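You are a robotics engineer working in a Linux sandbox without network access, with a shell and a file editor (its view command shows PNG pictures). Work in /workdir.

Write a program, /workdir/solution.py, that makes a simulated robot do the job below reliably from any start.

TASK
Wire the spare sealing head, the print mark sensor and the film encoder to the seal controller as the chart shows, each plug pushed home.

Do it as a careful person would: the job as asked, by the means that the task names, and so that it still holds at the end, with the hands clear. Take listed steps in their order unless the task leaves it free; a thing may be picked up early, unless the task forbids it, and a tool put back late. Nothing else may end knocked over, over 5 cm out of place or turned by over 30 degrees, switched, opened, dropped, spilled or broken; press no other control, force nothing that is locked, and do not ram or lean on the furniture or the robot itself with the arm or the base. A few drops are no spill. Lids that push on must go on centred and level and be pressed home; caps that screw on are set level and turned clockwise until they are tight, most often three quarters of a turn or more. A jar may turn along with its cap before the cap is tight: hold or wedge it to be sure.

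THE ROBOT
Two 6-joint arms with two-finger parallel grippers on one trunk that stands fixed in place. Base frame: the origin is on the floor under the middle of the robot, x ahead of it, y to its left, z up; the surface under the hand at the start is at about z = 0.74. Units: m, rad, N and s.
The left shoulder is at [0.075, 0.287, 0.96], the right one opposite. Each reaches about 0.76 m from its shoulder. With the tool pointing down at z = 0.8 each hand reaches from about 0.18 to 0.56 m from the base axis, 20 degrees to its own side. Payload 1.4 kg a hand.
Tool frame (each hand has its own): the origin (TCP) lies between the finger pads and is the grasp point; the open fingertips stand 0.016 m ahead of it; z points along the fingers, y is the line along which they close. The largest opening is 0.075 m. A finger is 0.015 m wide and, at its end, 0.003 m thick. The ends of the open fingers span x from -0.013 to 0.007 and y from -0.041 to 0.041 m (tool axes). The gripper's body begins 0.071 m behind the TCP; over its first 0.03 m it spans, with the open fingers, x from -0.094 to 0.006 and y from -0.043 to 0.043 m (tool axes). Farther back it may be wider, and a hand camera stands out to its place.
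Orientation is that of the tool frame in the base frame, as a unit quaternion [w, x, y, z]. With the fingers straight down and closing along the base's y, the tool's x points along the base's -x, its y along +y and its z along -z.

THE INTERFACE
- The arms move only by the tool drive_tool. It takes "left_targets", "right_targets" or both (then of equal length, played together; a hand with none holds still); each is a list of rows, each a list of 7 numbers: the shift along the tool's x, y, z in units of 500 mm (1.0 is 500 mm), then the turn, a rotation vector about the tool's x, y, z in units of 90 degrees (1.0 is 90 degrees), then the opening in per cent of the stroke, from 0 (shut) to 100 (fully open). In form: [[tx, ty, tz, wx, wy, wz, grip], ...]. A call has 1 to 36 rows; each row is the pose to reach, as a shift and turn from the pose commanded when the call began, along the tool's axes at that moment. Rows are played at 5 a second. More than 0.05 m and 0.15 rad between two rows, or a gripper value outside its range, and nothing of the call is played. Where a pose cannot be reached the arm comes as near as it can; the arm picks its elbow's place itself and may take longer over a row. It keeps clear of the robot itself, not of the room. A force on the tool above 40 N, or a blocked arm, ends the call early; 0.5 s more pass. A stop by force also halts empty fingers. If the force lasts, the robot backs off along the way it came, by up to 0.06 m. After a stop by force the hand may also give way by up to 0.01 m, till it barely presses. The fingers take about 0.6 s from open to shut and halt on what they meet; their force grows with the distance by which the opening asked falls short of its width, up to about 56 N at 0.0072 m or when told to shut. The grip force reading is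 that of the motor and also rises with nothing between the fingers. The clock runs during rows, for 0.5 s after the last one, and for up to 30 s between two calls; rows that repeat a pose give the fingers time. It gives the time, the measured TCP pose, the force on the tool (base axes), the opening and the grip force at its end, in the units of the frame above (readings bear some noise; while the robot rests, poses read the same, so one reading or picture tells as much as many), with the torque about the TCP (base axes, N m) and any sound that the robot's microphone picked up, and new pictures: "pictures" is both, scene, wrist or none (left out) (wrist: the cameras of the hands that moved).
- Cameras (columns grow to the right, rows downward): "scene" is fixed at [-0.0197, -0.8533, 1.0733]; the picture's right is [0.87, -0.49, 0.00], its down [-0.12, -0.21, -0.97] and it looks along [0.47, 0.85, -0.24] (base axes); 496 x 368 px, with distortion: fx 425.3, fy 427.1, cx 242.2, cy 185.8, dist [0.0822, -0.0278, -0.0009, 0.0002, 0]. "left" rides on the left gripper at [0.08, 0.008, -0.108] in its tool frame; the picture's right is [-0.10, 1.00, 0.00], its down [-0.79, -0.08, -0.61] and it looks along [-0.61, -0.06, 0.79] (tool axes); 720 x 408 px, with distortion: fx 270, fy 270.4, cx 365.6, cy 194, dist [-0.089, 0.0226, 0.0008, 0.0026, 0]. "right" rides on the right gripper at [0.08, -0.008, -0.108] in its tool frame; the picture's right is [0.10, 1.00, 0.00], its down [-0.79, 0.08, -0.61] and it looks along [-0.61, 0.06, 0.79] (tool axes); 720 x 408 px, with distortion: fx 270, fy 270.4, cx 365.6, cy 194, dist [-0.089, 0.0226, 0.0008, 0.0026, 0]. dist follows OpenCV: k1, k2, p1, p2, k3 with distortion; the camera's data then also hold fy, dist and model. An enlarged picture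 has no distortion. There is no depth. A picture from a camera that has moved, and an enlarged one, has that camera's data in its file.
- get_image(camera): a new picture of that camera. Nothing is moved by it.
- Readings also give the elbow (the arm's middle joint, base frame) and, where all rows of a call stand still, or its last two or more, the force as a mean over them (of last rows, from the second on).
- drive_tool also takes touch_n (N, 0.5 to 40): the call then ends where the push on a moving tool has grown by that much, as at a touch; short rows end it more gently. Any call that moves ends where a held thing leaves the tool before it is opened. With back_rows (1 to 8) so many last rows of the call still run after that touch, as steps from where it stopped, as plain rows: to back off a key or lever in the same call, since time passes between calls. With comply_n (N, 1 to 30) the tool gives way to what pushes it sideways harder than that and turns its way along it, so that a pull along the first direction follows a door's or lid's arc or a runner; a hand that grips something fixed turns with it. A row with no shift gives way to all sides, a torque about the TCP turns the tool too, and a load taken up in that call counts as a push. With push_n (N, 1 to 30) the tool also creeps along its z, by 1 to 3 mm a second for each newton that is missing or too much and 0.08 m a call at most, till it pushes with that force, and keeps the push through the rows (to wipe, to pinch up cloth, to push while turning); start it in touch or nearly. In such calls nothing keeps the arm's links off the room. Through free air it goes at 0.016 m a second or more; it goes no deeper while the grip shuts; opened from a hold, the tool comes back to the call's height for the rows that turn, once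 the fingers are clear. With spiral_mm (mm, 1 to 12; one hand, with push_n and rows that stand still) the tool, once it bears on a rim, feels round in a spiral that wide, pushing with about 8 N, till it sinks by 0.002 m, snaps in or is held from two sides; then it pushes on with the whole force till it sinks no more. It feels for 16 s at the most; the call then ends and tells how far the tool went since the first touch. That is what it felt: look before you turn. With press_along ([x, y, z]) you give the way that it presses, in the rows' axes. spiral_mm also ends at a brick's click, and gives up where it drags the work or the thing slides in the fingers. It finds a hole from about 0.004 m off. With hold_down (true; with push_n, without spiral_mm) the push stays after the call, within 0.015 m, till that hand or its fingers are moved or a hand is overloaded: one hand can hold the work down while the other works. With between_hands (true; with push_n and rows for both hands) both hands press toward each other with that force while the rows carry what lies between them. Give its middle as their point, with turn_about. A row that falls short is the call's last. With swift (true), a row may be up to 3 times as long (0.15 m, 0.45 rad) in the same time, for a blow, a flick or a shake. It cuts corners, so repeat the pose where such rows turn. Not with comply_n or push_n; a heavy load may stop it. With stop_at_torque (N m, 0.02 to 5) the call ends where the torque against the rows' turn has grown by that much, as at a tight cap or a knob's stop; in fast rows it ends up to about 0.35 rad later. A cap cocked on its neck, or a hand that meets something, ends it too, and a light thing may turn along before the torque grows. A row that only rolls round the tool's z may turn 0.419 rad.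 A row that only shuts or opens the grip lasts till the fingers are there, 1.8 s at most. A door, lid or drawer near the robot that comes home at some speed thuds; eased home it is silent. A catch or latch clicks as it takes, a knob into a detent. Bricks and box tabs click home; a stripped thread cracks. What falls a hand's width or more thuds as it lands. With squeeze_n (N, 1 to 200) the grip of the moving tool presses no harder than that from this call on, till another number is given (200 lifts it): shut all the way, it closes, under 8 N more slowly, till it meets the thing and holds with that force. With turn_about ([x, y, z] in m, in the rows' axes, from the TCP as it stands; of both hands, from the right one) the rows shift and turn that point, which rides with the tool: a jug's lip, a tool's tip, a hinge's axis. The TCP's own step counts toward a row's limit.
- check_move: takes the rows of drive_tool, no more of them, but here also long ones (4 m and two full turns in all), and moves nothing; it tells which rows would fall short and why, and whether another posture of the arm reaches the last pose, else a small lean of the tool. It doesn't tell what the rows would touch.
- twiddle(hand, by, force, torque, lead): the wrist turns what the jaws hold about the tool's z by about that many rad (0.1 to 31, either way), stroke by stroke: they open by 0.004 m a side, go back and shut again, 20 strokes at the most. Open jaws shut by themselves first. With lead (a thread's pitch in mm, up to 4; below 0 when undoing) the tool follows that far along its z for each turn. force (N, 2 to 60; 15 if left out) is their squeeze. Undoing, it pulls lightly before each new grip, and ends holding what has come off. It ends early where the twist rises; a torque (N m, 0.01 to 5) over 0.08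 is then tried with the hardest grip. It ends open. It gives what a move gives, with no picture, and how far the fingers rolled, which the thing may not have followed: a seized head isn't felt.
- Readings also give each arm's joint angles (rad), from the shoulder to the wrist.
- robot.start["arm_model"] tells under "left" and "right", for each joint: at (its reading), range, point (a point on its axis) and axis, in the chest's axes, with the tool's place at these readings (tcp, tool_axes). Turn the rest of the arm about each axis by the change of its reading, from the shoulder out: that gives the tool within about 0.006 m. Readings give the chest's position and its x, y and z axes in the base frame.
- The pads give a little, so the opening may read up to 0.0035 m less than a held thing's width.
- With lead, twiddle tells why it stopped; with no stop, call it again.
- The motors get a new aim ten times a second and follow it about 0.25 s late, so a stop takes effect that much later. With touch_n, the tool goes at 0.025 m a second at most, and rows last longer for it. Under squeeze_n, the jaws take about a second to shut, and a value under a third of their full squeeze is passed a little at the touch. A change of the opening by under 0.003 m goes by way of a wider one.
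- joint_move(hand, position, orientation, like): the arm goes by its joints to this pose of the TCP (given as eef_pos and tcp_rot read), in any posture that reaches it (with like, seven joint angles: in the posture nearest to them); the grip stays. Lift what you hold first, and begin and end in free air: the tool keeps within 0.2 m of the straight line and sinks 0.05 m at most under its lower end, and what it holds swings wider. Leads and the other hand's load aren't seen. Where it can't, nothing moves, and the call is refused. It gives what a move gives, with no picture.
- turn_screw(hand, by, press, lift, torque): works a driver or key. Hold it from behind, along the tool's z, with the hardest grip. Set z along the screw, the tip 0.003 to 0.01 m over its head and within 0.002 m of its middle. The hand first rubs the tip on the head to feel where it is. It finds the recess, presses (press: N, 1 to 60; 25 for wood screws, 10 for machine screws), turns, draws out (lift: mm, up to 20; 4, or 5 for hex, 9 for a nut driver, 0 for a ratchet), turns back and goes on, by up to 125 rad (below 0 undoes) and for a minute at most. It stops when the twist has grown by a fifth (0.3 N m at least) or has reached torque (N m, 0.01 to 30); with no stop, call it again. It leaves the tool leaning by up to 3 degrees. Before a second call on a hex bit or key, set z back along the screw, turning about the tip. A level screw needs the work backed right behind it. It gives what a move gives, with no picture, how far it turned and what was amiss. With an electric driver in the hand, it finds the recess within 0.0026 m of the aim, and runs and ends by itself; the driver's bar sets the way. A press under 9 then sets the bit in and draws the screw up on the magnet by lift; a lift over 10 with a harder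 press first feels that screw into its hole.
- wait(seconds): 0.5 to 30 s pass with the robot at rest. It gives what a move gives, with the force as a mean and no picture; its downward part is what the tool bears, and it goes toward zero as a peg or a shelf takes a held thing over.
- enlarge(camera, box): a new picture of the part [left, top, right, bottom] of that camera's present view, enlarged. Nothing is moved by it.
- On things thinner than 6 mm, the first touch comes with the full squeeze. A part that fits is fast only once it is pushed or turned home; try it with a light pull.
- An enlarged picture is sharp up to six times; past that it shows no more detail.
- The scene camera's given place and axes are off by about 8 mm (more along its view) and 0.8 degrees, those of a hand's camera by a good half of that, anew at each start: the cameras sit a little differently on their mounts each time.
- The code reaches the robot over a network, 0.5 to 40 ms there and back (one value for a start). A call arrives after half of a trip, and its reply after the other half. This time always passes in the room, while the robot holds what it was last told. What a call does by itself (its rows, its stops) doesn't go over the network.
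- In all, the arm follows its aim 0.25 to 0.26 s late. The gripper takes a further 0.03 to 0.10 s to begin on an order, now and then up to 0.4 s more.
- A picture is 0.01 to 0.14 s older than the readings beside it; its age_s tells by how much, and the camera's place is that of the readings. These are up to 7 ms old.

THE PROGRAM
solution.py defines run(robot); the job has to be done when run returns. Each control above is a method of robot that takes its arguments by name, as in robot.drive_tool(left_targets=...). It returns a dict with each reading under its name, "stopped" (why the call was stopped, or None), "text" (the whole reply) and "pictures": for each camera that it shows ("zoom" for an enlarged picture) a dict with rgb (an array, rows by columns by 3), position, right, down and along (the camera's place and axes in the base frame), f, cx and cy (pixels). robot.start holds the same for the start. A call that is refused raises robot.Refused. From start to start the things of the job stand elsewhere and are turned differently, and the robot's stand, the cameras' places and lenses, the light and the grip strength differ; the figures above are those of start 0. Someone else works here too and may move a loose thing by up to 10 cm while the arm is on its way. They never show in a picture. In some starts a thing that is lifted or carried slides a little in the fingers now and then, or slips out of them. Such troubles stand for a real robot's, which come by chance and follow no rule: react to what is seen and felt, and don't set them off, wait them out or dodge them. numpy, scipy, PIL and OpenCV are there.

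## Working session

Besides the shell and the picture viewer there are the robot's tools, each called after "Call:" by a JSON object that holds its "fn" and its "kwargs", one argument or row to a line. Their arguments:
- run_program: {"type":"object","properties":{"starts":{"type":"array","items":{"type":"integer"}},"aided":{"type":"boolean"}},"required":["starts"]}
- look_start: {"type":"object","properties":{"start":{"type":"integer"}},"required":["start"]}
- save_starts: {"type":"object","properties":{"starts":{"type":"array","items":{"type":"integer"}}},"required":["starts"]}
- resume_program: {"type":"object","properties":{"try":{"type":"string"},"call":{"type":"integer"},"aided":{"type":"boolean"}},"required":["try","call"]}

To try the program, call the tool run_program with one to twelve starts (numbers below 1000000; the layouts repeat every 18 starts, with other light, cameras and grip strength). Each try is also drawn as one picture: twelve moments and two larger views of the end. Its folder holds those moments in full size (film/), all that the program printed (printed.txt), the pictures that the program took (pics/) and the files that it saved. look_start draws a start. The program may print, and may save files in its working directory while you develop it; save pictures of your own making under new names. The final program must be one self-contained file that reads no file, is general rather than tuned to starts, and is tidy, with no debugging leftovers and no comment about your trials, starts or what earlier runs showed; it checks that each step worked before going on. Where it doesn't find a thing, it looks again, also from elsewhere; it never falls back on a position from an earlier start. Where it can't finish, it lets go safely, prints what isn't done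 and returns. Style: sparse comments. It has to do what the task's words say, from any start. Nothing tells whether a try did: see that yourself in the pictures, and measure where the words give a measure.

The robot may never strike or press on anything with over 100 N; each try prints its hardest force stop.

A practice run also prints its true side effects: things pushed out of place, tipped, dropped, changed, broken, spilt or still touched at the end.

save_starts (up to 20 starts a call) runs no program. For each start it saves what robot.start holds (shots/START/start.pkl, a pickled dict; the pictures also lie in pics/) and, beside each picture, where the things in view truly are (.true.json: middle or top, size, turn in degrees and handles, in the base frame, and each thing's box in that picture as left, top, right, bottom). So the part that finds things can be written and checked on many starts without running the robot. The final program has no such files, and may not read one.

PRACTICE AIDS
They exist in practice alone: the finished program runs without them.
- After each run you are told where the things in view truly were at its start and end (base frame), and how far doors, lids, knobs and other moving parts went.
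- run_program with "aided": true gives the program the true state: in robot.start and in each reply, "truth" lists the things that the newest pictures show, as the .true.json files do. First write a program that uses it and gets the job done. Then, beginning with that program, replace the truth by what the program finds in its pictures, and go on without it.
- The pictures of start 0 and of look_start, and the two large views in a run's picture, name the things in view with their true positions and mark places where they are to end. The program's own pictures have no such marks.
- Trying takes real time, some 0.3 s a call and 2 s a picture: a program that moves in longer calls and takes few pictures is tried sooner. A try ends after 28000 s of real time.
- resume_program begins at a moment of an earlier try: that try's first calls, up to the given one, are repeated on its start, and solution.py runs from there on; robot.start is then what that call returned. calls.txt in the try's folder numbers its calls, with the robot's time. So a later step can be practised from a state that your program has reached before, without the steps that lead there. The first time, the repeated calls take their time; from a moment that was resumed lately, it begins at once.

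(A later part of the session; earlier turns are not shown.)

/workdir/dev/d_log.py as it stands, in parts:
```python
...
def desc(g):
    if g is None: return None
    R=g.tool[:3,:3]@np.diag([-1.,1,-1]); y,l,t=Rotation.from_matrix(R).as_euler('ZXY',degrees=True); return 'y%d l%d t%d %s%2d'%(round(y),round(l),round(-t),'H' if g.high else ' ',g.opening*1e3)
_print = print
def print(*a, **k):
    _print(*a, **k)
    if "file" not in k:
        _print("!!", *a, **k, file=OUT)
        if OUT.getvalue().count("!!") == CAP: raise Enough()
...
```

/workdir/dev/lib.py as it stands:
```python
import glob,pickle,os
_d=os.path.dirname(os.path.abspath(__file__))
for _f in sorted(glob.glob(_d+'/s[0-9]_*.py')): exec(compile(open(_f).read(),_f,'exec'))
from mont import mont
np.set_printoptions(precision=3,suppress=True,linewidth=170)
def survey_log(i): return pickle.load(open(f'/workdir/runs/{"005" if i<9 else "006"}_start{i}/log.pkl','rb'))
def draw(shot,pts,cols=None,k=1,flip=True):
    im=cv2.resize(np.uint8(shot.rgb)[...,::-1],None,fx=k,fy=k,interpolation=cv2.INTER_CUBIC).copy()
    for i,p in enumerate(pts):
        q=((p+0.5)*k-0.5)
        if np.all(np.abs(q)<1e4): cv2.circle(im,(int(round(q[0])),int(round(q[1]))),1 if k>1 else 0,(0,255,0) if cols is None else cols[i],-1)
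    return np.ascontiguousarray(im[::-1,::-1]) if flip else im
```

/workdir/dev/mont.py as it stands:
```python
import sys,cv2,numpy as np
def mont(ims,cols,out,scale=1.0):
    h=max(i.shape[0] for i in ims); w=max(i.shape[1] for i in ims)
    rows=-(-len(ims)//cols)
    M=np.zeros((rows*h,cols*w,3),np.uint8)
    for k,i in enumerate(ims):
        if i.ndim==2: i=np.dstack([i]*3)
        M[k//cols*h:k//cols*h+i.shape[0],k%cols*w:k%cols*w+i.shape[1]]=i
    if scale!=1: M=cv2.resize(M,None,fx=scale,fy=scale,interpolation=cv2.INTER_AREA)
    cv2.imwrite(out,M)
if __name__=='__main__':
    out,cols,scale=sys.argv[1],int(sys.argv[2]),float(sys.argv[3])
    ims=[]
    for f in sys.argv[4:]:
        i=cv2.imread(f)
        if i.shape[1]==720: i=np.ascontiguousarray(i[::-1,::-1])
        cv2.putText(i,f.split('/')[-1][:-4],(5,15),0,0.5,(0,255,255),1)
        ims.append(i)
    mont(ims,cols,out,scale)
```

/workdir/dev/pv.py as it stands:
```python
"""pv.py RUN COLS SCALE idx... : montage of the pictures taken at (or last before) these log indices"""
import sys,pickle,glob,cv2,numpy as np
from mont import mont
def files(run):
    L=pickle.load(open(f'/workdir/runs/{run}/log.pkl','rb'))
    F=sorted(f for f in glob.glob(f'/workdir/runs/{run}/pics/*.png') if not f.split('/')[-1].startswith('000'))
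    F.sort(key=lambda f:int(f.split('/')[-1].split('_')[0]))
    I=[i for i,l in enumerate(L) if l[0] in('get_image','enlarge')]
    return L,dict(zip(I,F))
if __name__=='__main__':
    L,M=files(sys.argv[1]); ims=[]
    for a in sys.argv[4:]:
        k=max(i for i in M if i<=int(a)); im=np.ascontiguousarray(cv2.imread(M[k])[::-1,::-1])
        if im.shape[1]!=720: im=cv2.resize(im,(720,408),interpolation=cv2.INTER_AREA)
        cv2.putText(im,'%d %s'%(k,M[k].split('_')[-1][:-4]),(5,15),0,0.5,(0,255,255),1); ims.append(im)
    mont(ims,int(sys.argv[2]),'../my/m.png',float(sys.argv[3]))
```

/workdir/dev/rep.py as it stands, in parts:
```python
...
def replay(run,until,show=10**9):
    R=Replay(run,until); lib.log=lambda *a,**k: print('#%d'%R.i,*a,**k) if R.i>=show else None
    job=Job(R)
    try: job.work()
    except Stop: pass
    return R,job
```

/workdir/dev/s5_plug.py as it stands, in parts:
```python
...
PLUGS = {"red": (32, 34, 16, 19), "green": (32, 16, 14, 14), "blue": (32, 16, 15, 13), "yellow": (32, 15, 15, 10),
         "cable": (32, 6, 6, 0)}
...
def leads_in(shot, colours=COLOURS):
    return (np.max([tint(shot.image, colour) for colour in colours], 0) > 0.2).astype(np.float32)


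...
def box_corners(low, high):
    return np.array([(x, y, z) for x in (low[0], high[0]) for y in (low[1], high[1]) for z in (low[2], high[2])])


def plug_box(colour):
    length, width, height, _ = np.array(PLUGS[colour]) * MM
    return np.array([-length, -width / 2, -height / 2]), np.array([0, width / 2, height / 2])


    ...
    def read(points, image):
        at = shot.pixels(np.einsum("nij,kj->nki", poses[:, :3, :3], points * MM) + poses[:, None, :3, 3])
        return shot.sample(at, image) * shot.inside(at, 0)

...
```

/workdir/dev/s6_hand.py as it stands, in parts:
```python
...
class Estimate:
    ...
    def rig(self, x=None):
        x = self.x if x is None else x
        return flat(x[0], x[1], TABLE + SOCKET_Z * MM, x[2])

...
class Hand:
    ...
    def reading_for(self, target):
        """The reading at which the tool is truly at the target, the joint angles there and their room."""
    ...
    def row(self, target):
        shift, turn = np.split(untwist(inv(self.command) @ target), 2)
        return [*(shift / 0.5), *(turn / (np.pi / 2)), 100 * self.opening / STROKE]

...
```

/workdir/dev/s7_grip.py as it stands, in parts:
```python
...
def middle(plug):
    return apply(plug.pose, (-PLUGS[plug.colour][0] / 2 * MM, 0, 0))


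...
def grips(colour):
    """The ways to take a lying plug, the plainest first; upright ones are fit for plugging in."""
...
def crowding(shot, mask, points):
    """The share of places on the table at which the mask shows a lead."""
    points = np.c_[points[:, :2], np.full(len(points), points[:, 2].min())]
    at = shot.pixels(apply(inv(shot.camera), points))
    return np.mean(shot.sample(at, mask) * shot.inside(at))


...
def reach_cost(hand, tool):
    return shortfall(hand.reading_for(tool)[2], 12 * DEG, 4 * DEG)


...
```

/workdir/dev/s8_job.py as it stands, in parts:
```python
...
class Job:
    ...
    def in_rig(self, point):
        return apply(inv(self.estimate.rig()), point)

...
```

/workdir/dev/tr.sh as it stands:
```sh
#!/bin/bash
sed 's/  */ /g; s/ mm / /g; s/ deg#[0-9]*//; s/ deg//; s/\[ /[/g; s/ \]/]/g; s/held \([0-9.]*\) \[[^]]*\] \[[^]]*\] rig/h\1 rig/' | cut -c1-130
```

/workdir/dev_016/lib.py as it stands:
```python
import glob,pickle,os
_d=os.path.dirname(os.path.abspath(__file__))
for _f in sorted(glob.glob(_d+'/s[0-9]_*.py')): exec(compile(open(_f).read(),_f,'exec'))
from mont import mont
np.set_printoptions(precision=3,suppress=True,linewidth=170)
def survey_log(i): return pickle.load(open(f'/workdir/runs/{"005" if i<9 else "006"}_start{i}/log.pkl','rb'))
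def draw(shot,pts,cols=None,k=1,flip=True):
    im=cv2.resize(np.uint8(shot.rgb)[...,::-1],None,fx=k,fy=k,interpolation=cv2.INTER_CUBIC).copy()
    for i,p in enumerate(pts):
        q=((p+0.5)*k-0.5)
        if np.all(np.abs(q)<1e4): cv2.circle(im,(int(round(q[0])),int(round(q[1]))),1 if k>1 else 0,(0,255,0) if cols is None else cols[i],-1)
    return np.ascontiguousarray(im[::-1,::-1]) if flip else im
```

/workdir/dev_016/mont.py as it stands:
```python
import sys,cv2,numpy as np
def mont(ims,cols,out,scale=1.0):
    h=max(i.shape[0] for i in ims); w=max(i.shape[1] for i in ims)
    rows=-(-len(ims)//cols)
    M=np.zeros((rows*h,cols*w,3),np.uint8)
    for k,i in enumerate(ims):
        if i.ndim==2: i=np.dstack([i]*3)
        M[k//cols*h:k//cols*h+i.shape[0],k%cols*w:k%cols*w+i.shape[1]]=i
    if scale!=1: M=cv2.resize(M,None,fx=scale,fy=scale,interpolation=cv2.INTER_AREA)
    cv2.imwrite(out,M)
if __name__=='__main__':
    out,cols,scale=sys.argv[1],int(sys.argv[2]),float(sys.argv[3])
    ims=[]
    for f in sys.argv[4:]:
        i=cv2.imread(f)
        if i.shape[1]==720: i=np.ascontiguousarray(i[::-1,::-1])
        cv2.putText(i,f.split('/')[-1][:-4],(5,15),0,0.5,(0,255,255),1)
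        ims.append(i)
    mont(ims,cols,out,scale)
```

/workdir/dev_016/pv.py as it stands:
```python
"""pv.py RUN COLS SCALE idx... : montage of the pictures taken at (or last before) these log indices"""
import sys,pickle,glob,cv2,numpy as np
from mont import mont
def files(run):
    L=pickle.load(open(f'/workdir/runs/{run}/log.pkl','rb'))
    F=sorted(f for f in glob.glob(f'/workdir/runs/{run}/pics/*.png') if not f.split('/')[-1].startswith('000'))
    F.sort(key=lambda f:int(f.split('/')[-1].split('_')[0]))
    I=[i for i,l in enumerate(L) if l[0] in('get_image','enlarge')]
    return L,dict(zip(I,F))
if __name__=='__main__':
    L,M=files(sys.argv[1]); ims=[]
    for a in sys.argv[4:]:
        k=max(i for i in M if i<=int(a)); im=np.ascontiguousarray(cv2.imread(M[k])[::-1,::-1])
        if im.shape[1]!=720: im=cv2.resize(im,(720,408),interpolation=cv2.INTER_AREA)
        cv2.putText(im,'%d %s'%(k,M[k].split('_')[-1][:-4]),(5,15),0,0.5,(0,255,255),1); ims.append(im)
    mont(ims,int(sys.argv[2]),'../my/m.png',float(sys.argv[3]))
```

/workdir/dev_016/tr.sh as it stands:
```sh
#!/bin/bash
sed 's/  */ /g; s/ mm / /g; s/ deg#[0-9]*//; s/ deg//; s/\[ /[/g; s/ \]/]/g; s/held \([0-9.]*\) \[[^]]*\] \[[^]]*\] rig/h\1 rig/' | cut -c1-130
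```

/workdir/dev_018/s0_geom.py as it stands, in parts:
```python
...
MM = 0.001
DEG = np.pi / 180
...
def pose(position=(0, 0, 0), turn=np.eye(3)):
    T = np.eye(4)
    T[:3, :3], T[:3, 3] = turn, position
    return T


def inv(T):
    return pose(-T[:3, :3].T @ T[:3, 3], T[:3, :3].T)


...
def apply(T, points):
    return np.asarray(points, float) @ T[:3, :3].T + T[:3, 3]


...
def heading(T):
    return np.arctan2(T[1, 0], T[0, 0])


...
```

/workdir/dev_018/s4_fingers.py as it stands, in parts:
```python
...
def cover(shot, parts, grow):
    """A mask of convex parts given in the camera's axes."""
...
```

```bash
cd /workdir/dev; python pv.py 019_start15 2 1.0 17 18 52 53 58 158; cp ../my/m.png ../my/m1.png; sed -n '/STEP connect 35 t=78/,/STEP connect 225/p' ../runs/019_start15/trace.txt | ./tr.sh | head -70;  python pv.py 019_start8 2 1.0 138 143 150 156
```

```text
#49 STEP connect 35 t=78
#53 close 0.89 1 [5.5 -9.6 5.4] [-0.1 -0.2 -4.]
#53 grip 4.0 left y12 l9 t30 53
#54 down miss [0.6 0.5 -4.1]
#56 width -0.4
#59 held 0.67 [5.3 -0.6 -0.5] [-7.4 -1.4 -0.6] hold [-33. -1.6 14.3] [7.3 1.3 0.6] room 10.4
#62 h0.56 rig 634 tip [-17.1 -5. 0.2] [5.4 -1.4 -1.3]
#62 hold [-32.4 -0.4 16.] [1.8 3.1 1.1] room 9.6
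#69 h0.48 rig 521 tip [-3.2 -0.2 1.8] [-0.2 0.3 -0.4]
#73 h0.46 rig 619 tip [-2.8 1.8 0.1] [0.1 -0.1 -0.]
#77 h0.49 rig 615 tip [-4.3 1. -0.4] [-0. -0.1 0.1]
#80 h0.47 rig 631 tip [-5.8 -0.5 -0.3] [-0.1 -0.2 0.]
#82 press [3.5] tip 3.0 
#83 press [6] tip 3.5 
#84 press [9] tip 4.4 
#85 press [12, 20, 20, 20, 0] tip 1.1 
#87 h0.47 rig 597 tip [-0.2 -5.3 3.] [-0.3 0.5 -0.8]
#89 press [0] tip -14.8 
#92 h0.52 rig 610 tip [-14.8 2.4 -4.] [0.2 0.6 -0.2]
#92 hold [-32.8 -0.4 16.3] [1.5 3.3 1.1] room 10.1
#99 h0.47 rig 617 tip [-3.9 -0.8 -2.7] [-0. 0. -0.4]
#103 h0.48 rig 619 tip [-5.5 0.6 -0.2] [-0.1 0.1 -0.1]
#105 press [3.5] tip 1.4 
#106 press [6] tip 2.2 
#107 press [9] tip 3.2 
#109 press [0] tip -10.7 
#112 h0.50 rig 604 tip [-13.5 4.1 -5.9] [0.4 0.6 0.3]
#112 hold [-33.4 -0.5 16.7] [1.5 3.4 0.6] room 10.8
#118 h0.54 rig 606 tip [-5.5 -2.2 0.6] [0.4 -0.1 -0.1]
#125 h0.55 rig 612 tip [-2.4 0.2 0.8] [0.1 -0. -0.]
#132 h0.57 rig 617 tip [-3. 0.7 -0.4] [0.1 0.1 0.5]
#136 h0.61 rig 615 tip [-4.4 0.8 -1.1] [0. 0.1 0.7]
#141 h0.65 rig 617 tip [-3.8 -0. 0.2] [0. -0.3 0.1]
#143 press [3.5] tip 3.3 
#144 press [6] tip 4.1 
#145 press [9] tip 5.1 
#146 press [12, 20, 20, 20, 0] tip 5.3 
#148 h0.59 rig 574 tip [5.7 0.6 -0.4] [-0.5 0.1 0.1]
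#150 press [0] tip -4.0 
!! Setback: the plug does not go in.
#159 survey y(132,-264,-96) b(232,242,66) y(110,188,78) r(107,299,36) r(73,36,6) g(2,383,84) b(18,-95,-59) 
#159 STEP connect 35 t=198
#162 close 0.79 1 [-3.1 -0.8 -0.2] [0.1 5.1 -1.]
#162 grip 0.2 left y0 l0 t30 44
#163 down miss [-0.4 -0.6 -3.1]
#165 width -1.0
#168 held 0.50 [-0.6 0.1 -0.3] [-0.1 4.6 -0.3] hold [-28.1 -0.2 8.5] [0.1 -4.6 0.3] room 8.5
#171 h0.68 rig 618 tip [-14.8 -1.6 3.8] [-0. 0.1 -0.1]
#171 hold [-28.2 -0.2 8.5] [0.1 -4.6 0.3] room 8.6
#178 h0.67 rig 588 tip [-2.9 -1.1 1.5] [-0.3 -0. -0.2]
#185 h0.69 rig 576 tip [-2.7 0.1 0.3] [-0.1 -0.1 -0.3]
#187 press [3.5] tip 4.9 
#188 press [6] tip 10.6 
#189 press [9] tip 16.6 
#190 press [12, 20, 20, 20, 0] tip 17.5 snap
#192 h0.69 rig 508 tip [18.9 0.5 0.3] [-0.6 -0.3 -0.1]
#197 survey y(132,-264,-96) b(234,243,72) y(110,187,84) r(107,300,36) b(18,-95,-59) g(2,384,84) 
#197 STEP connect 225 t=244
```

View /workdir/my/m1.png

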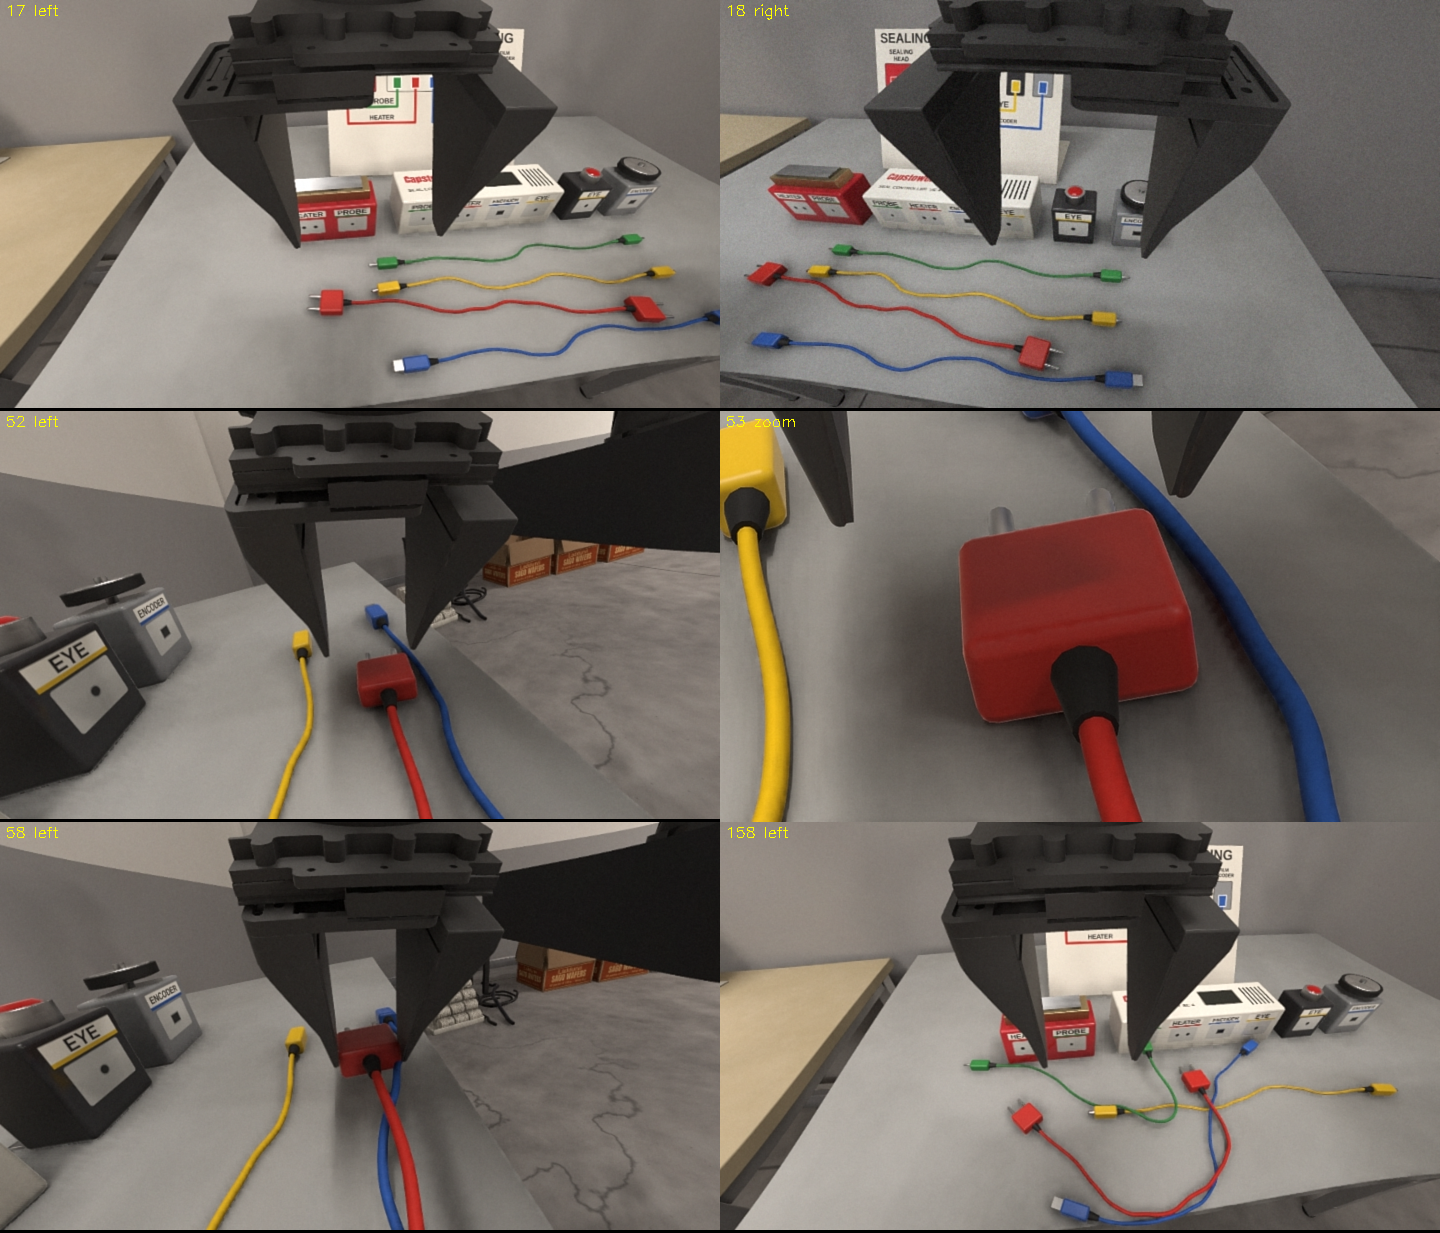

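View /workdir/my/m.png

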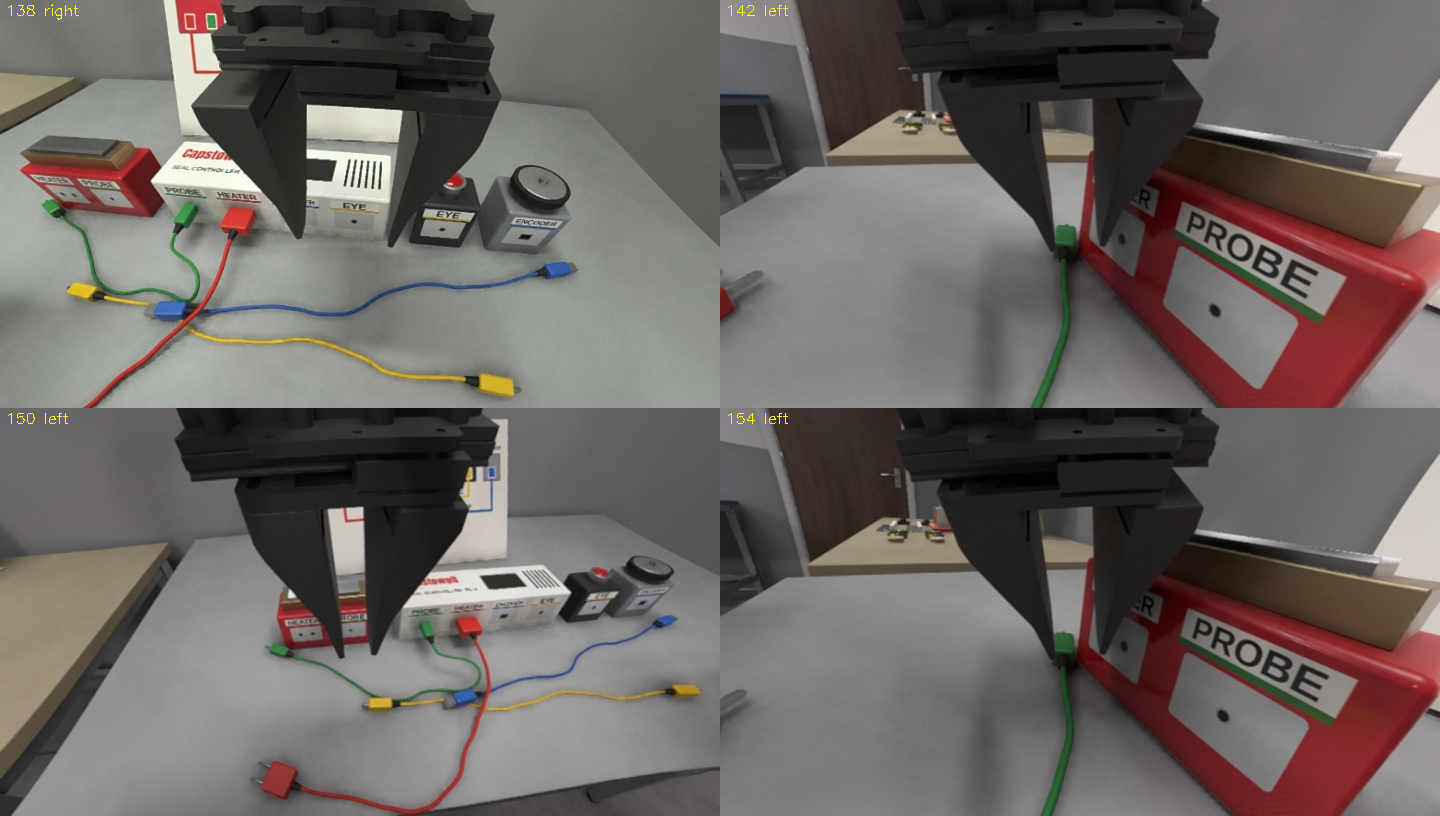

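```bash
cd /workdir/dev; cat rep.py; python - <<'E'
import glob,re,collections,numpy as np
W=collections.defaultdict(list)
for d in sorted(glob.glob('../runs/01[6789]_start*')):
    try: T=open(d+'/trace.txt').read().split('\n')
    except: continue
    c=None; g=None; row=[]
    for l in T:
        if 'STEP' in l:
            key=re.search(r'STEP (\w+) (.*) t=',l).group(2)
            c={'105':'g','225':'g','35':'r','295':'r','-35':'b','-314.7':'b','-105':'y','-212':'y'}.get(key,'?')
        if ' grip ' in l: g=l.split('grip')[1].split()
        if ' width ' in l and 'cable' not in l: row.append('%s%s%s%s'%(c,g[1][0].upper(),'h' if 'H' in ' '.join(g[2:]) else '',l.split()[-1]))
    print(d[10:],' '.join(row))
E
```

```text
"""Replays a logged try through the present code, up to a call."""
from lib import *
import lib,sys
from pv import files
class Stop(Exception): pass
class Replay:
    class Refused(Exception): pass
    def __init__(s,run,until):
        s.L,s.M=files(run); s.i=0; s.until=until; s.start=s.L[0][2]; s.t=0
    def reply(s,i):
        o=dict(s.L[i][2])
        if i in s.M:
            (c,p),=o['pictures'].items(); o['pictures']={c:dict(p,rgb=cv2.imread(s.M[i])[...,::-1].copy())}
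        return o
    def __getattr__(s,name):
        def call(**k):
            if s.i>=s.until: raise Stop()
            s.i+=1
            if s.L[s.i][0]!=name: print('diverged',s.i,name,s.L[s.i][0]); raise Stop()
            return s.reply(s.i)
        return call
def fmt(T):
    x=untwist(T); return "%s %s"%(np.round(x[:3]*1e3,1),np.round(x[3:]/DEG,1))
lib.fmt=fmt; lib.desc=lambda g:''
def replay(run,until,show=10**9):
    R=Replay(run,until); lib.log=lambda *a,**k: print('#%d'%R.i,*a,**k) if R.i>=show else None
    job=Job(R)
    try: job.work()
    except Stop: pass
    return R,job
6_start0 ?L-0.8 ?L-0.9 ?L-0.8 ?R-0.9 ?R-1.0 ?R-1.0 ?R-0.9 ?R-1.0 ?R-0.9 ?R-0.9 ?L-0.9
6_start12 ?R-1.1 ?L-0.9 ?L-1.1 ?L-0.9 ?R-0.8 ?R-0.9 ?R-1.1 ?R-0.9 ?R-0.8 ?R-1.1
6_start2 ?L-0.9 ?L-1.0 ?L-0.9 ?L-1.2 ?R-1.0 ?R-1.2 ?R-1.0 ?R-0.9 ?R-1.0 ?R-1.2
6_start4 ?Lh-0.9 ?L-1.0 ?L-1.0 ?L-0.9 ?R-0.7 ?R-0.9 ?R-1.1 ?R-9.0 ?R-0.9 ?R-1.1 ?R-0.9 ?L-1.0 ?L-1.1 ?Rh-1.3
6_start7 ?R-1.0 ?L-1.0 ?L-3.1 ?L-2.7 ?L-1.0 ?R-1.1 ?R-1.0 ?R-1.0 ?Rh-1.4 ?R-1.1 ?R-1.0
6_start9 ?L-1.0 ?L-0.7 ?L-1.0 ?L-1.1 ?R-1.0 ?R-0.7 ?R-1.4 ?R-1.0 ?R-1.0 ?R-1.0
7_start0 gLh-0.9 rL-1.1 gL-0.9 rL-1.1 ?R-0.9 ?R-1.0 yR-1.0 bR-0.9 yR-1.2 bR-0.9
7_start12 ?R-0.8 ?L-1.1 gLh-1.4 ?R-0.8 ?Lh-1.4 rL-0.9 gL-1.1 rL-0.9 ?R-1.1 yR-1.1 bR-1.1 yR-0.8 bR-1.1
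7_start15 gR-1.1 rLh-1.2 gL0.2 rL-1.0 ?R-1.1 ?R-1.1 yR-1.1 bR-1.1 yR-0.9 bR-1.1
7_start2 ?R-1.0 ?L-1.0 rL-1.0 gL-0.9 rL-1.2 ?R-0.9 yRh-1.3 bR-0.9 yR-1.0 bR-1.2 gL-1.2
7_start4 ?R-0.9 ?L-1.1 gL-0.9 gL-1.1 rL-1.0 gL-1.1 rL-1.0 ?R-1.1 yR-1.1 bR-1.0 yR-0.9 bR-1.1
7_start5 gR-0.9 ?R-1.0 ?L-0.9 ?R-1.0 ?L-0.9 gL-0.9 rL-0.7 gL-0.9 rL-0.9 ?R-0.9 yR-1.0 bR-0.9 bR-1.1 yR-1.0 bR-0.9
7_start7 ?Rh-1.0 ?L-1.0 gL-1.0 gL-1.0 rL-1.0 gL-1.0 rL-1.0 ?R-1.1 bR-1.0 yR1.7 yRh-1.1 yR-1.1 yR-1.1
7_start9 ?R-1.0 ?L-1.0 ?R-1.0 ?L-1.0 gL-1.0 ?R-1.0 ?L-1.1 rL-0.7 gL-1.0 rL-0.7 ?R-1.0 yR-1.0 bR-1.0 yR-1.0 bR-1.0
8_start1 gL-0.8 rLh-1.2 gL-0.8 rL-0.8 ?R-0.8 ?R-1.0 yR-1.0 bR-0.8 yR-1.0 bR-0.8
8_start10 gL-0.8 rL-1.0 gL-0.8 rL-1.0 ?R-1.1 ?R-1.1 yR-1.1 bR-1.1 yR-1.1 bR-1.1
8_start11 gL-1.0 rL-1.0 gL-1.0 rL-0.8 ?R-1.0 ?R-1.1 yR-1.1 bR-1.0 yR-1.1 bR-0.9
8_start13 gL-1.3 rL-1.1 gL-1.0 rL-1.1 ?R-1.2 ?R-1.0 yR-1.2 bR-1.0 yR-1.0 bR-1.0
8_start14 gR-0.9 rR-0.8 gL-0.9 rL-1.0 ?R-0.9 ?R-0.9 yR-1.1 bR-0.9 yR-0.9 bR-1.0
8_start16 gL-0.8 ?R-1.1 ?Lh-1.3 rLh-1.0 gL-1.1 rL-1.0 ?R-1.1 yR-1.1 bR-1.1 yR-1.1 bR-0.8
8_start17 gL-0.5 rL-1.0 gL-0.8 rL-0.9 ?R-1.1 ?R-1.1 yR-1.0 bR-1.1 yR-1.1 bR-0.9
8_start2 ?R-1.0 ?L-1.0 gL-0.9 rL-1.0 rL-1.0 ?R-0.9 yR-1.0 bR-0.9 yR-1.0 bR-1.2
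8_start3 gL-1.0 rL-0.4 gL-1.0 rL-1.1 ?R-1.0 ?R-1.0 yR-1.0 bR-1.0 yR-1.0 bR-1.0
8_start6 gR-1.0 rLh-1.1 rL-0.7 gL-1.0 gR-1.0 rL-1.1 ?R-1.0 ?R-0.6 yR-1.0 bR-1.0 yR-1.0 bR-1.0
8_start7 ?Rh-1.0 ?L-1.0 gL-1.0 ?Rh-1.1 ?Lh-1.4 ?R-1.1 ?L-1.0 rL-1.0 gL-1.0 rL-1.0 bR-0.4 bR-1.0 yR-1.1 yR-1.1
8_start8 gRh-1.4 rR-1.0 rL-1.0 ?R-0.7 ?R-1.1 bR-1.0 yR-1.1 yR-1.1 bR-0.9
9_start15 gR-1.1 rL-0.4 rL-1.0 gL-0.9
9_start2 ?R-1.0 ?L-1.0 gL-0.9 rL-1.2 rL-1.0 ?R-0.9 yR-1.0 bR-0.9 yR-1.0 bR-0.9
9_start8 gRh-1.2 rR-1.0 rL-1.0 ?R-0.9 ?R-1.1 bR-1.0 yR-1.1 yR-1.1 bR-0.9 gL0.2 gL-1.0
```

```bash
cd /workdir/dev; cat lib.py | head -20; cat > t32.py <<'E'
from rep import *
import lib
def desc(g):
    R=g.tool[:3,:3]@np.diag([-1.,1,-1]); y,l,t=Rotation.from_matrix(R).as_euler('ZXY',degrees=True); return 'y%d l%d t%d %s%2d'%(round(y),round(l),round(-t),'H' if g.high else ' ',g.opening*1e3)
calls=[]
ob=lib.best_grip
def bg(*a):
    r=ob(*a); calls.append((a,r)); return r
lib.best_grip=bg
R,job=replay(sys.argv[1],int(sys.argv[2]))
for (hand,plug,others,boxes,goals,allowed),r in calls[-int(sys.argv[3]):]:
    print(hand.name,plug.colour,job.in_rig(middle(plug)),heading(plug.pose)/DEG,r[0],r[1] and desc(r[1]))
    to_rig, shot = inv(hand.estimate.rig()), plug.shot
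    low, high = plug_box(plug.colour)
    own = cover(shot, [apply(inv(shot.camera) @ plug.pose, box_corners(low - 1.5 * MM, high + 1.5 * MM))], 1)
    mask = leads_in(shot) * (1 - own)
    for grip in list(filter(allowed,grips(plug.colour)))[:26]:
        if grip.opening<PLUGS[plug.colour][1]*MM+0.013: continue
        tool=plug.pose@grip.tool
        swept = [(x, side * y, 0.016) for x in np.linspace(-0.008, 0.009, 6) for side in (-1, 1) for y in np.linspace(high[1] + 0.002, grip.opening / 2 + 0.004, 6)]
        print('   ',desc(grip),'%.1f crowd %.2f reach %.1f (%.0f)'%(grip.cost,crowding(shot,mask,apply(tool,swept)),reach_cost(hand,tool),hand.reading_for(tool)[2]/DEG), (hand.reading_for(tool)[1]/DEG).round())
print(hand.chain.limits/DEG)
E
python t32.py 019_start15 54 3
```

```text
import glob,pickle,os
_d=os.path.dirname(os.path.abspath(__file__))
for _f in sorted(glob.glob(_d+'/s[0-9]_*.py')): exec(compile(open(_f).read(),_f,'exec'))
from mont import mont
np.set_printoptions(precision=3,suppress=True,linewidth=170)
def survey_log(i): return pickle.load(open(f'/workdir/runs/{"005" if i<9 else "006"}_start{i}/log.pkl','rb'))
def draw(shot,pts,cols=None,k=1,flip=True):
    im=cv2.resize(np.uint8(shot.rgb)[...,::-1],None,fx=k,fy=k,interpolation=cv2.INTER_CUBIC).copy()
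    for i,p in enumerate(pts):
        q=((p+0.5)*k-0.5)
        if np.all(np.abs(q)<1e4): cv2.circle(im,(int(round(q[0])),int(round(q[1]))),1 if k>1 else 0,(0,255,0) if cols is None else cols[i],-1)
    return np.ascontiguousarray(im[::-1,::-1]) if flip else im
diverged 20 get_image drive_tool
left green [-0.061  0.181 -0.03 ] 90.0 1.0266666666666666 y-12 l0 t10  35
    y0 l0 t30  32 0.0 crowd 0.00 reach 21.3 (-6) [ 31.  62.  62.  72. 116. 124.]
    y0 l-9 t30  32 0.3 crowd 0.00 reach 29.6 (-10) [ 32.  54.  77.  58. 120. 128.]
    y0 l9 t30  32 0.3 crowd 0.00 reach 14.2 (-3) [ 29.  73.  40.  89. 112. 121.]
    y-12 l0 t30  35 0.4 crowd 0.00 reach 2.3 (6) [ 31.  57.  71.  62. 118. 112.]
    y12 l0 t30  35 0.4 crowd 0.00 reach 56.3 (-18) [ 30.  66.  54.  80. 112. 136.]
    y-12 l0 t30  29 0.6 crowd 0.00 reach 2.3 (6) [ 31.  57.  71.  62. 118. 112.]
    y12 l0 t30  29 0.6 crowd 0.00 reach 56.3 (-18) [ 30.  66.  54.  80. 112. 136.]
    y180 l0 t30  32 0.6 crowd 0.00 reach 0.0 (26) [ 18.  45.  95.  29.  62. -69.]
    y0 l0 t10  32 0.7 crowd 0.00 reach 3.8 (4) [ 23.  50.  83.  50.  99. 114.]
    y-12 l-9 t30  35 0.7 crowd 0.00 reach 3.9 (4) [ 32.  50.  86.  47. 121. 114.]
    y12 l-9 t30  35 0.7 crowd 0.00 reach 75.1 (-23) [ 32.  59.  68.  69. 117. 141.]
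    y-12 l9 t30  35 0.7 crowd 0.00 reach 1.0 (8) [ 30.  68.  51.  79. 116. 110.]
    y12 l9 t30  35 0.7 crowd 0.00 reach 40.3 (-13) [ 28.  79.  28.  98. 107. 131.]
    y-12 l-9 t30  29 0.9 crowd 0.00 reach 3.9 (4) [ 32.  50.  86.  47. 121. 114.]
    y12 l-9 t30  29 0.9 crowd 0.00 reach 75.1 (-23) [ 32.  59.  68.  69. 117. 141.]
    y-12 l9 t30  29 0.9 crowd 0.00 reach 1.0 (8) [ 30.  68.  51.  79. 116. 110.]
    y12 l9 t30  29 0.9 crowd 0.00 reach 40.3 (-13) [ 28.  79.  28.  98. 107. 131.]
    y0 l0 t30 H32 0.9 crowd 0.00 reach 21.3 (-6) [ 31.  61.  62.  72. 116. 124.]
    y180 l-9 t30  32 0.9 crowd 0.00 reach 0.0 (21) [ 17.  52.  81.  45.  59. -70.]
    y180 l9 t30  32 0.9 crowd 0.00 reach 0.0 (30) [ 19.  39. 107.  14.  65. -68.]
    y168 l0 t30  35 1.0 crowd 0.00 reach 0.0 (24) [ 18.  48.  88.  39.  60. -83.]
right green [-0.061  0.181 -0.03 ] 90.0 12.0 None
    y0 l0 t30  32 0.0 crowd 0.00 reach 0.2 (10) [ 42.  70.  48.  41.  67. -42.]
    y0 l-9 t30  32 0.3 crowd 0.00 reach 0.0 (16) [ 44.  61.  65.  25.  74. -42.]
    y0 l9 t30  32 0.3 crowd 0.00 reach 304.6 (-58) [ 40.  93.   6.  73.  62. -44.]
    y-12 l0 t30  35 0.4 crowd 0.00 reach 0.0 (13) [ 43.  66.  56.  32.  72. -29.]
    y12 l0 t30  35 0.4 crowd 0.00 reach 2.9 (5) [ 41.  77.  33.  54.  63. -55.]
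    y-12 l0 t30  29 0.6 crowd 0.00 reach 0.0 (13) [ 43.  66.  56.  32.  72. -29.]
    y12 l0 t30  29 0.6 crowd 0.00 reach 2.9 (5) [ 41.  77.  33.  54.  63. -55.]
    y180 l0 t30  32 0.6 crowd 0.00 reach 358.8 (-64) [ 49.  91.   6. 107. 109. 143.]
    y0 l0 t10  32 0.7 crowd 0.00 reach 322.2 (-60) [ 47.  89.   7.  77.  83. -43.]
    y-12 l-9 t30  35 0.7 crowd 0.00 reach 0.0 (17) [ 45.  60.  67.  21.  80. -30.]
    y12 l-9 t30  35 0.7 crowd 0.00 reach 0.0 (14) [ 43.  64.  59.  32.  68. -55.]
    y-12 l9 t30  35 0.7 crowd 0.00 reach 1.5 (7) [ 40.  74.  39.  46.  65. -28.]
    y12 l9 t30  35 0.7 crowd 0.00 reach 317.3 (-59) [ 40.  87.  11.  74.  60. -58.]
    y-12 l-9 t30  29 0.9 crowd 0.00 reach 0.0 (17) [ 45.  60.  67.  21.  80. -30.]
    y12 l-9 t30  29 0.9 crowd 0.00 reach 0.0 (14) [ 43.  64.  59.  32.  68. -55.]
    y-12 l9 t30  29 0.9 crowd 0.00 reach 1.5 (7) [ 40.  74.  39.  46.  65. -28.]
    y12 l9 t30  29 0.9 crowd 0.00 reach 317.3 (-59) [ 40.  87.  11.  74.  60. -58.]
    y0 l0 t30 H32 0.9 crowd 0.00 reach 0.2 (10) [ 42.  69.  47.  41.  67. -42.]
    y180 l-9 t30  32 0.9 crowd 0.00 reach 368.6 (-65) [ 47.  80.  29.  98. 104. 137.]
    y180 l9 t30  32 0.9 crowd 0.00 reach 345.9 (-62) [ 51.  91.   6. 103. 115. 148.]
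    y168 l0 t30  35 1.0 crowd 0.00 reach 364.1 (-64) [ 48.  91.   6. 110. 105. 153.]
[[-148.  173.]
 [ -88.  118.]
 [   2.  175.]
 [ -88.   88.]
 [   2.  178.]
 [-118.  118.]]
```

```bash
cd /workdir/dev; sed -i 's/^R,job=replay/_ws=Job.wiring_steps\nif sys.argv[1].startswith("019"): Job.wiring_steps=lambda self,side:[s for s in _ws(self,side) if not(side==1 and s[1].__name__=="draw_out")]\nR,job=replay/; s/\[:26\]/[:16]/' t32.py; python t32.py 019_start15 54 3
```

```text
left red [-0.184 -0.182 -0.029] -96.0 2.1391555330252316 y0 l9 t30  44
    y0 l0 t30  50 0.0 crowd 0.16 reach 5.7 (2) [ 60.  81.  24.  49.  73. -32.]
    y-12 l0 t30  53 0.4 crowd 0.13 reach 309.0 (-58) [ 59.  88.  11.  60.  68. -45.]
    y12 l0 t30  53 0.4 crowd 0.14 reach 1.7 (7) [ 61.  75.  38.  39.  79. -20.]
    y-12 l0 t30  47 0.6 crowd 0.09 reach 309.0 (-58) [ 59.  88.  11.  60.  68. -45.]
    y12 l0 t30  47 0.6 crowd 0.10 reach 1.7 (7) [ 61.  75.  38.  39.  79. -20.]
    y0 l0 t30 H50 0.9 crowd 0.12 reach 6.1 (2) [ 60.  81.  24.  50.  73. -32.]
    y-12 l0 t30 H53 1.3 crowd 0.12 reach 309.1 (-58) [ 59.  87.  11.  61.  68. -45.]
    y12 l0 t30 H53 1.3 crowd 0.12 reach 1.8 (7) [ 61.  74.  37.  39.  79. -20.]
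    y0 l-9 t30  50 1.4 crowd 0.15 reach 312.7 (-59) [ 58.  90.   6.  64.  65. -31.]
    y0 l9 t30  50 1.4 crowd 0.15 reach 0.1 (11) [ 62.  69.  49.  31.  81. -34.]
    y-24 l0 t30  59 1.4 crowd 0.12 reach 316.8 (-59) [ 59.  87.  12.  65.  64. -58.]
    y24 l0 t30  59 1.4 crowd 0.11 reach 0.8 (8) [62. 73. 42. 34. 85. -9.]
    y-12 l0 t30 H47 1.5 crowd 0.05 reach 309.1 (-58) [ 59.  87.  11.  61.  68. -45.]
    y12 l0 t30 H47 1.5 crowd 0.05 reach 1.8 (7) [ 61.  74.  37.  39.  79. -20.]
right red [-0.184 -0.182 -0.029] -96.0 2.34 y24 l0 t30 H59
    y0 l0 t30  50 0.0 crowd 0.16 reach 18.8 (-5) [ 22.  31. 121.  42. 116. 123.]
    y-12 l0 t30  53 0.4 crowd 0.13 reach 51.8 (-17) [ 20.  34. 117.  48. 112. 135.]
    y12 l0 t30  53 0.4 crowd 0.14 reach 1.6 (7) [ 22.  29. 126.  34. 118. 111.]
    y-12 l0 t30  47 0.6 crowd 0.09 reach 51.8 (-17) [ 20.  34. 117.  48. 112. 135.]
    y12 l0 t30  47 0.6 crowd 0.10 reach 1.6 (7) [ 22.  29. 126.  34. 118. 111.]
    y0 l0 t30 H50 0.9 crowd 0.12 reach 18.8 (-5) [ 22.  31. 121.  43. 116. 123.]
    y-12 l0 t30 H53 1.3 crowd 0.12 reach 51.8 (-17) [ 20.  33. 117.  49. 112. 135.]
    y12 l0 t30 H53 1.3 crowd 0.12 reach 1.6 (7) [ 22.  28. 126.  35. 118. 111.]
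    y0 l-9 t30  50 1.4 crowd 0.15 reach 11.6 (-2) [ 19.  37. 112.  52. 113. 120.]
    y0 l9 t30  50 1.4 crowd 0.15 reach 28.4 (-9) [ 24.  26. 130.  33. 119. 127.]
    y-24 l0 t30  59 1.4 crowd 0.12 reach 96.8 (-27) [ 19.  36. 113.  53. 109. 145.]
    y24 l0 t30  59 1.4 crowd 0.11 reach 0.0 (19) [ 23.  26. 131.  26. 119.  98.]
    y-12 l0 t30 H47 1.5 crowd 0.05 reach 51.8 (-17) [ 20.  33. 117.  49. 112. 135.]
    y12 l0 t30 H47 1.5 crowd 0.05 reach 1.6 (7) [ 22.  28. 126.  35. 118. 111.]
left red [-0.193 -0.186 -0.024] -99.95823960791526 3.9679054029508167 y12 l9 t30  53
    y0 l0 t30  50 0.0 crowd 0.13 reach 300.7 (-57) [ 61.  88.   9.  59.  72. -35.]
    y-12 l0 t30  53 0.4 crowd 0.13 reach 310.6 (-58) [ 60.  88.  10.  63.  67. -48.]
    y12 l0 t30  53 0.4 crowd 0.12 reach 2.3 (6) [ 61.  76.  35.  41.  77. -23.]
    y-12 l0 t30  47 0.6 crowd 0.10 reach 310.6 (-58) [ 60.  88.  10.  63.  67. -48.]
    y12 l0 t30  47 0.6 crowd 0.13 reach 2.3 (6) [ 61.  76.  35.  41.  77. -23.]
    y0 l0 t30 H50 0.9 crowd 0.15 reach 301.2 (-57) [ 61.  86.  12.  58.  72. -35.]
    y-12 l0 t30 H53 1.3 crowd 0.13 reach 310.7 (-59) [ 60.  87.   9.  64.  67. -48.]
    y12 l0 t30 H53 1.3 crowd 0.12 reach 2.5 (6) [ 61.  75.  34.  42.  77. -23.]
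    y0 l-9 t30  50 1.4 crowd 0.17 reach 315.3 (-59) [ 59.  90.   6.  66.  64. -35.]
    y0 l9 t30  50 1.4 crowd 0.14 reach 0.2 (10) [ 63.  69.  48.  33.  79. -37.]
    y-24 l0 t30  59 1.4 crowd 0.12 reach 319.1 (-59) [ 59.  86.  12.  67.  63. -61.]
    y24 l0 t30  59 1.4 crowd 0.11 reach 1.0 (8) [ 62.  73.  41.  36.  84. -12.]
    y-12 l0 t30 H47 1.5 crowd 0.15 reach 310.7 (-59) [ 60.  87.   9.  64.  67. -48.]
    y12 l0 t30 H47 1.5 crowd 0.17 reach 2.5 (6) [ 61.  75.  34.  42.  77. -23.]
[[-148.  173.]
 [ -88.  118.]
 [   2.  175.]
 [ -88.   88.]
 [   2.  178.]
 [-118.  118.]]
```

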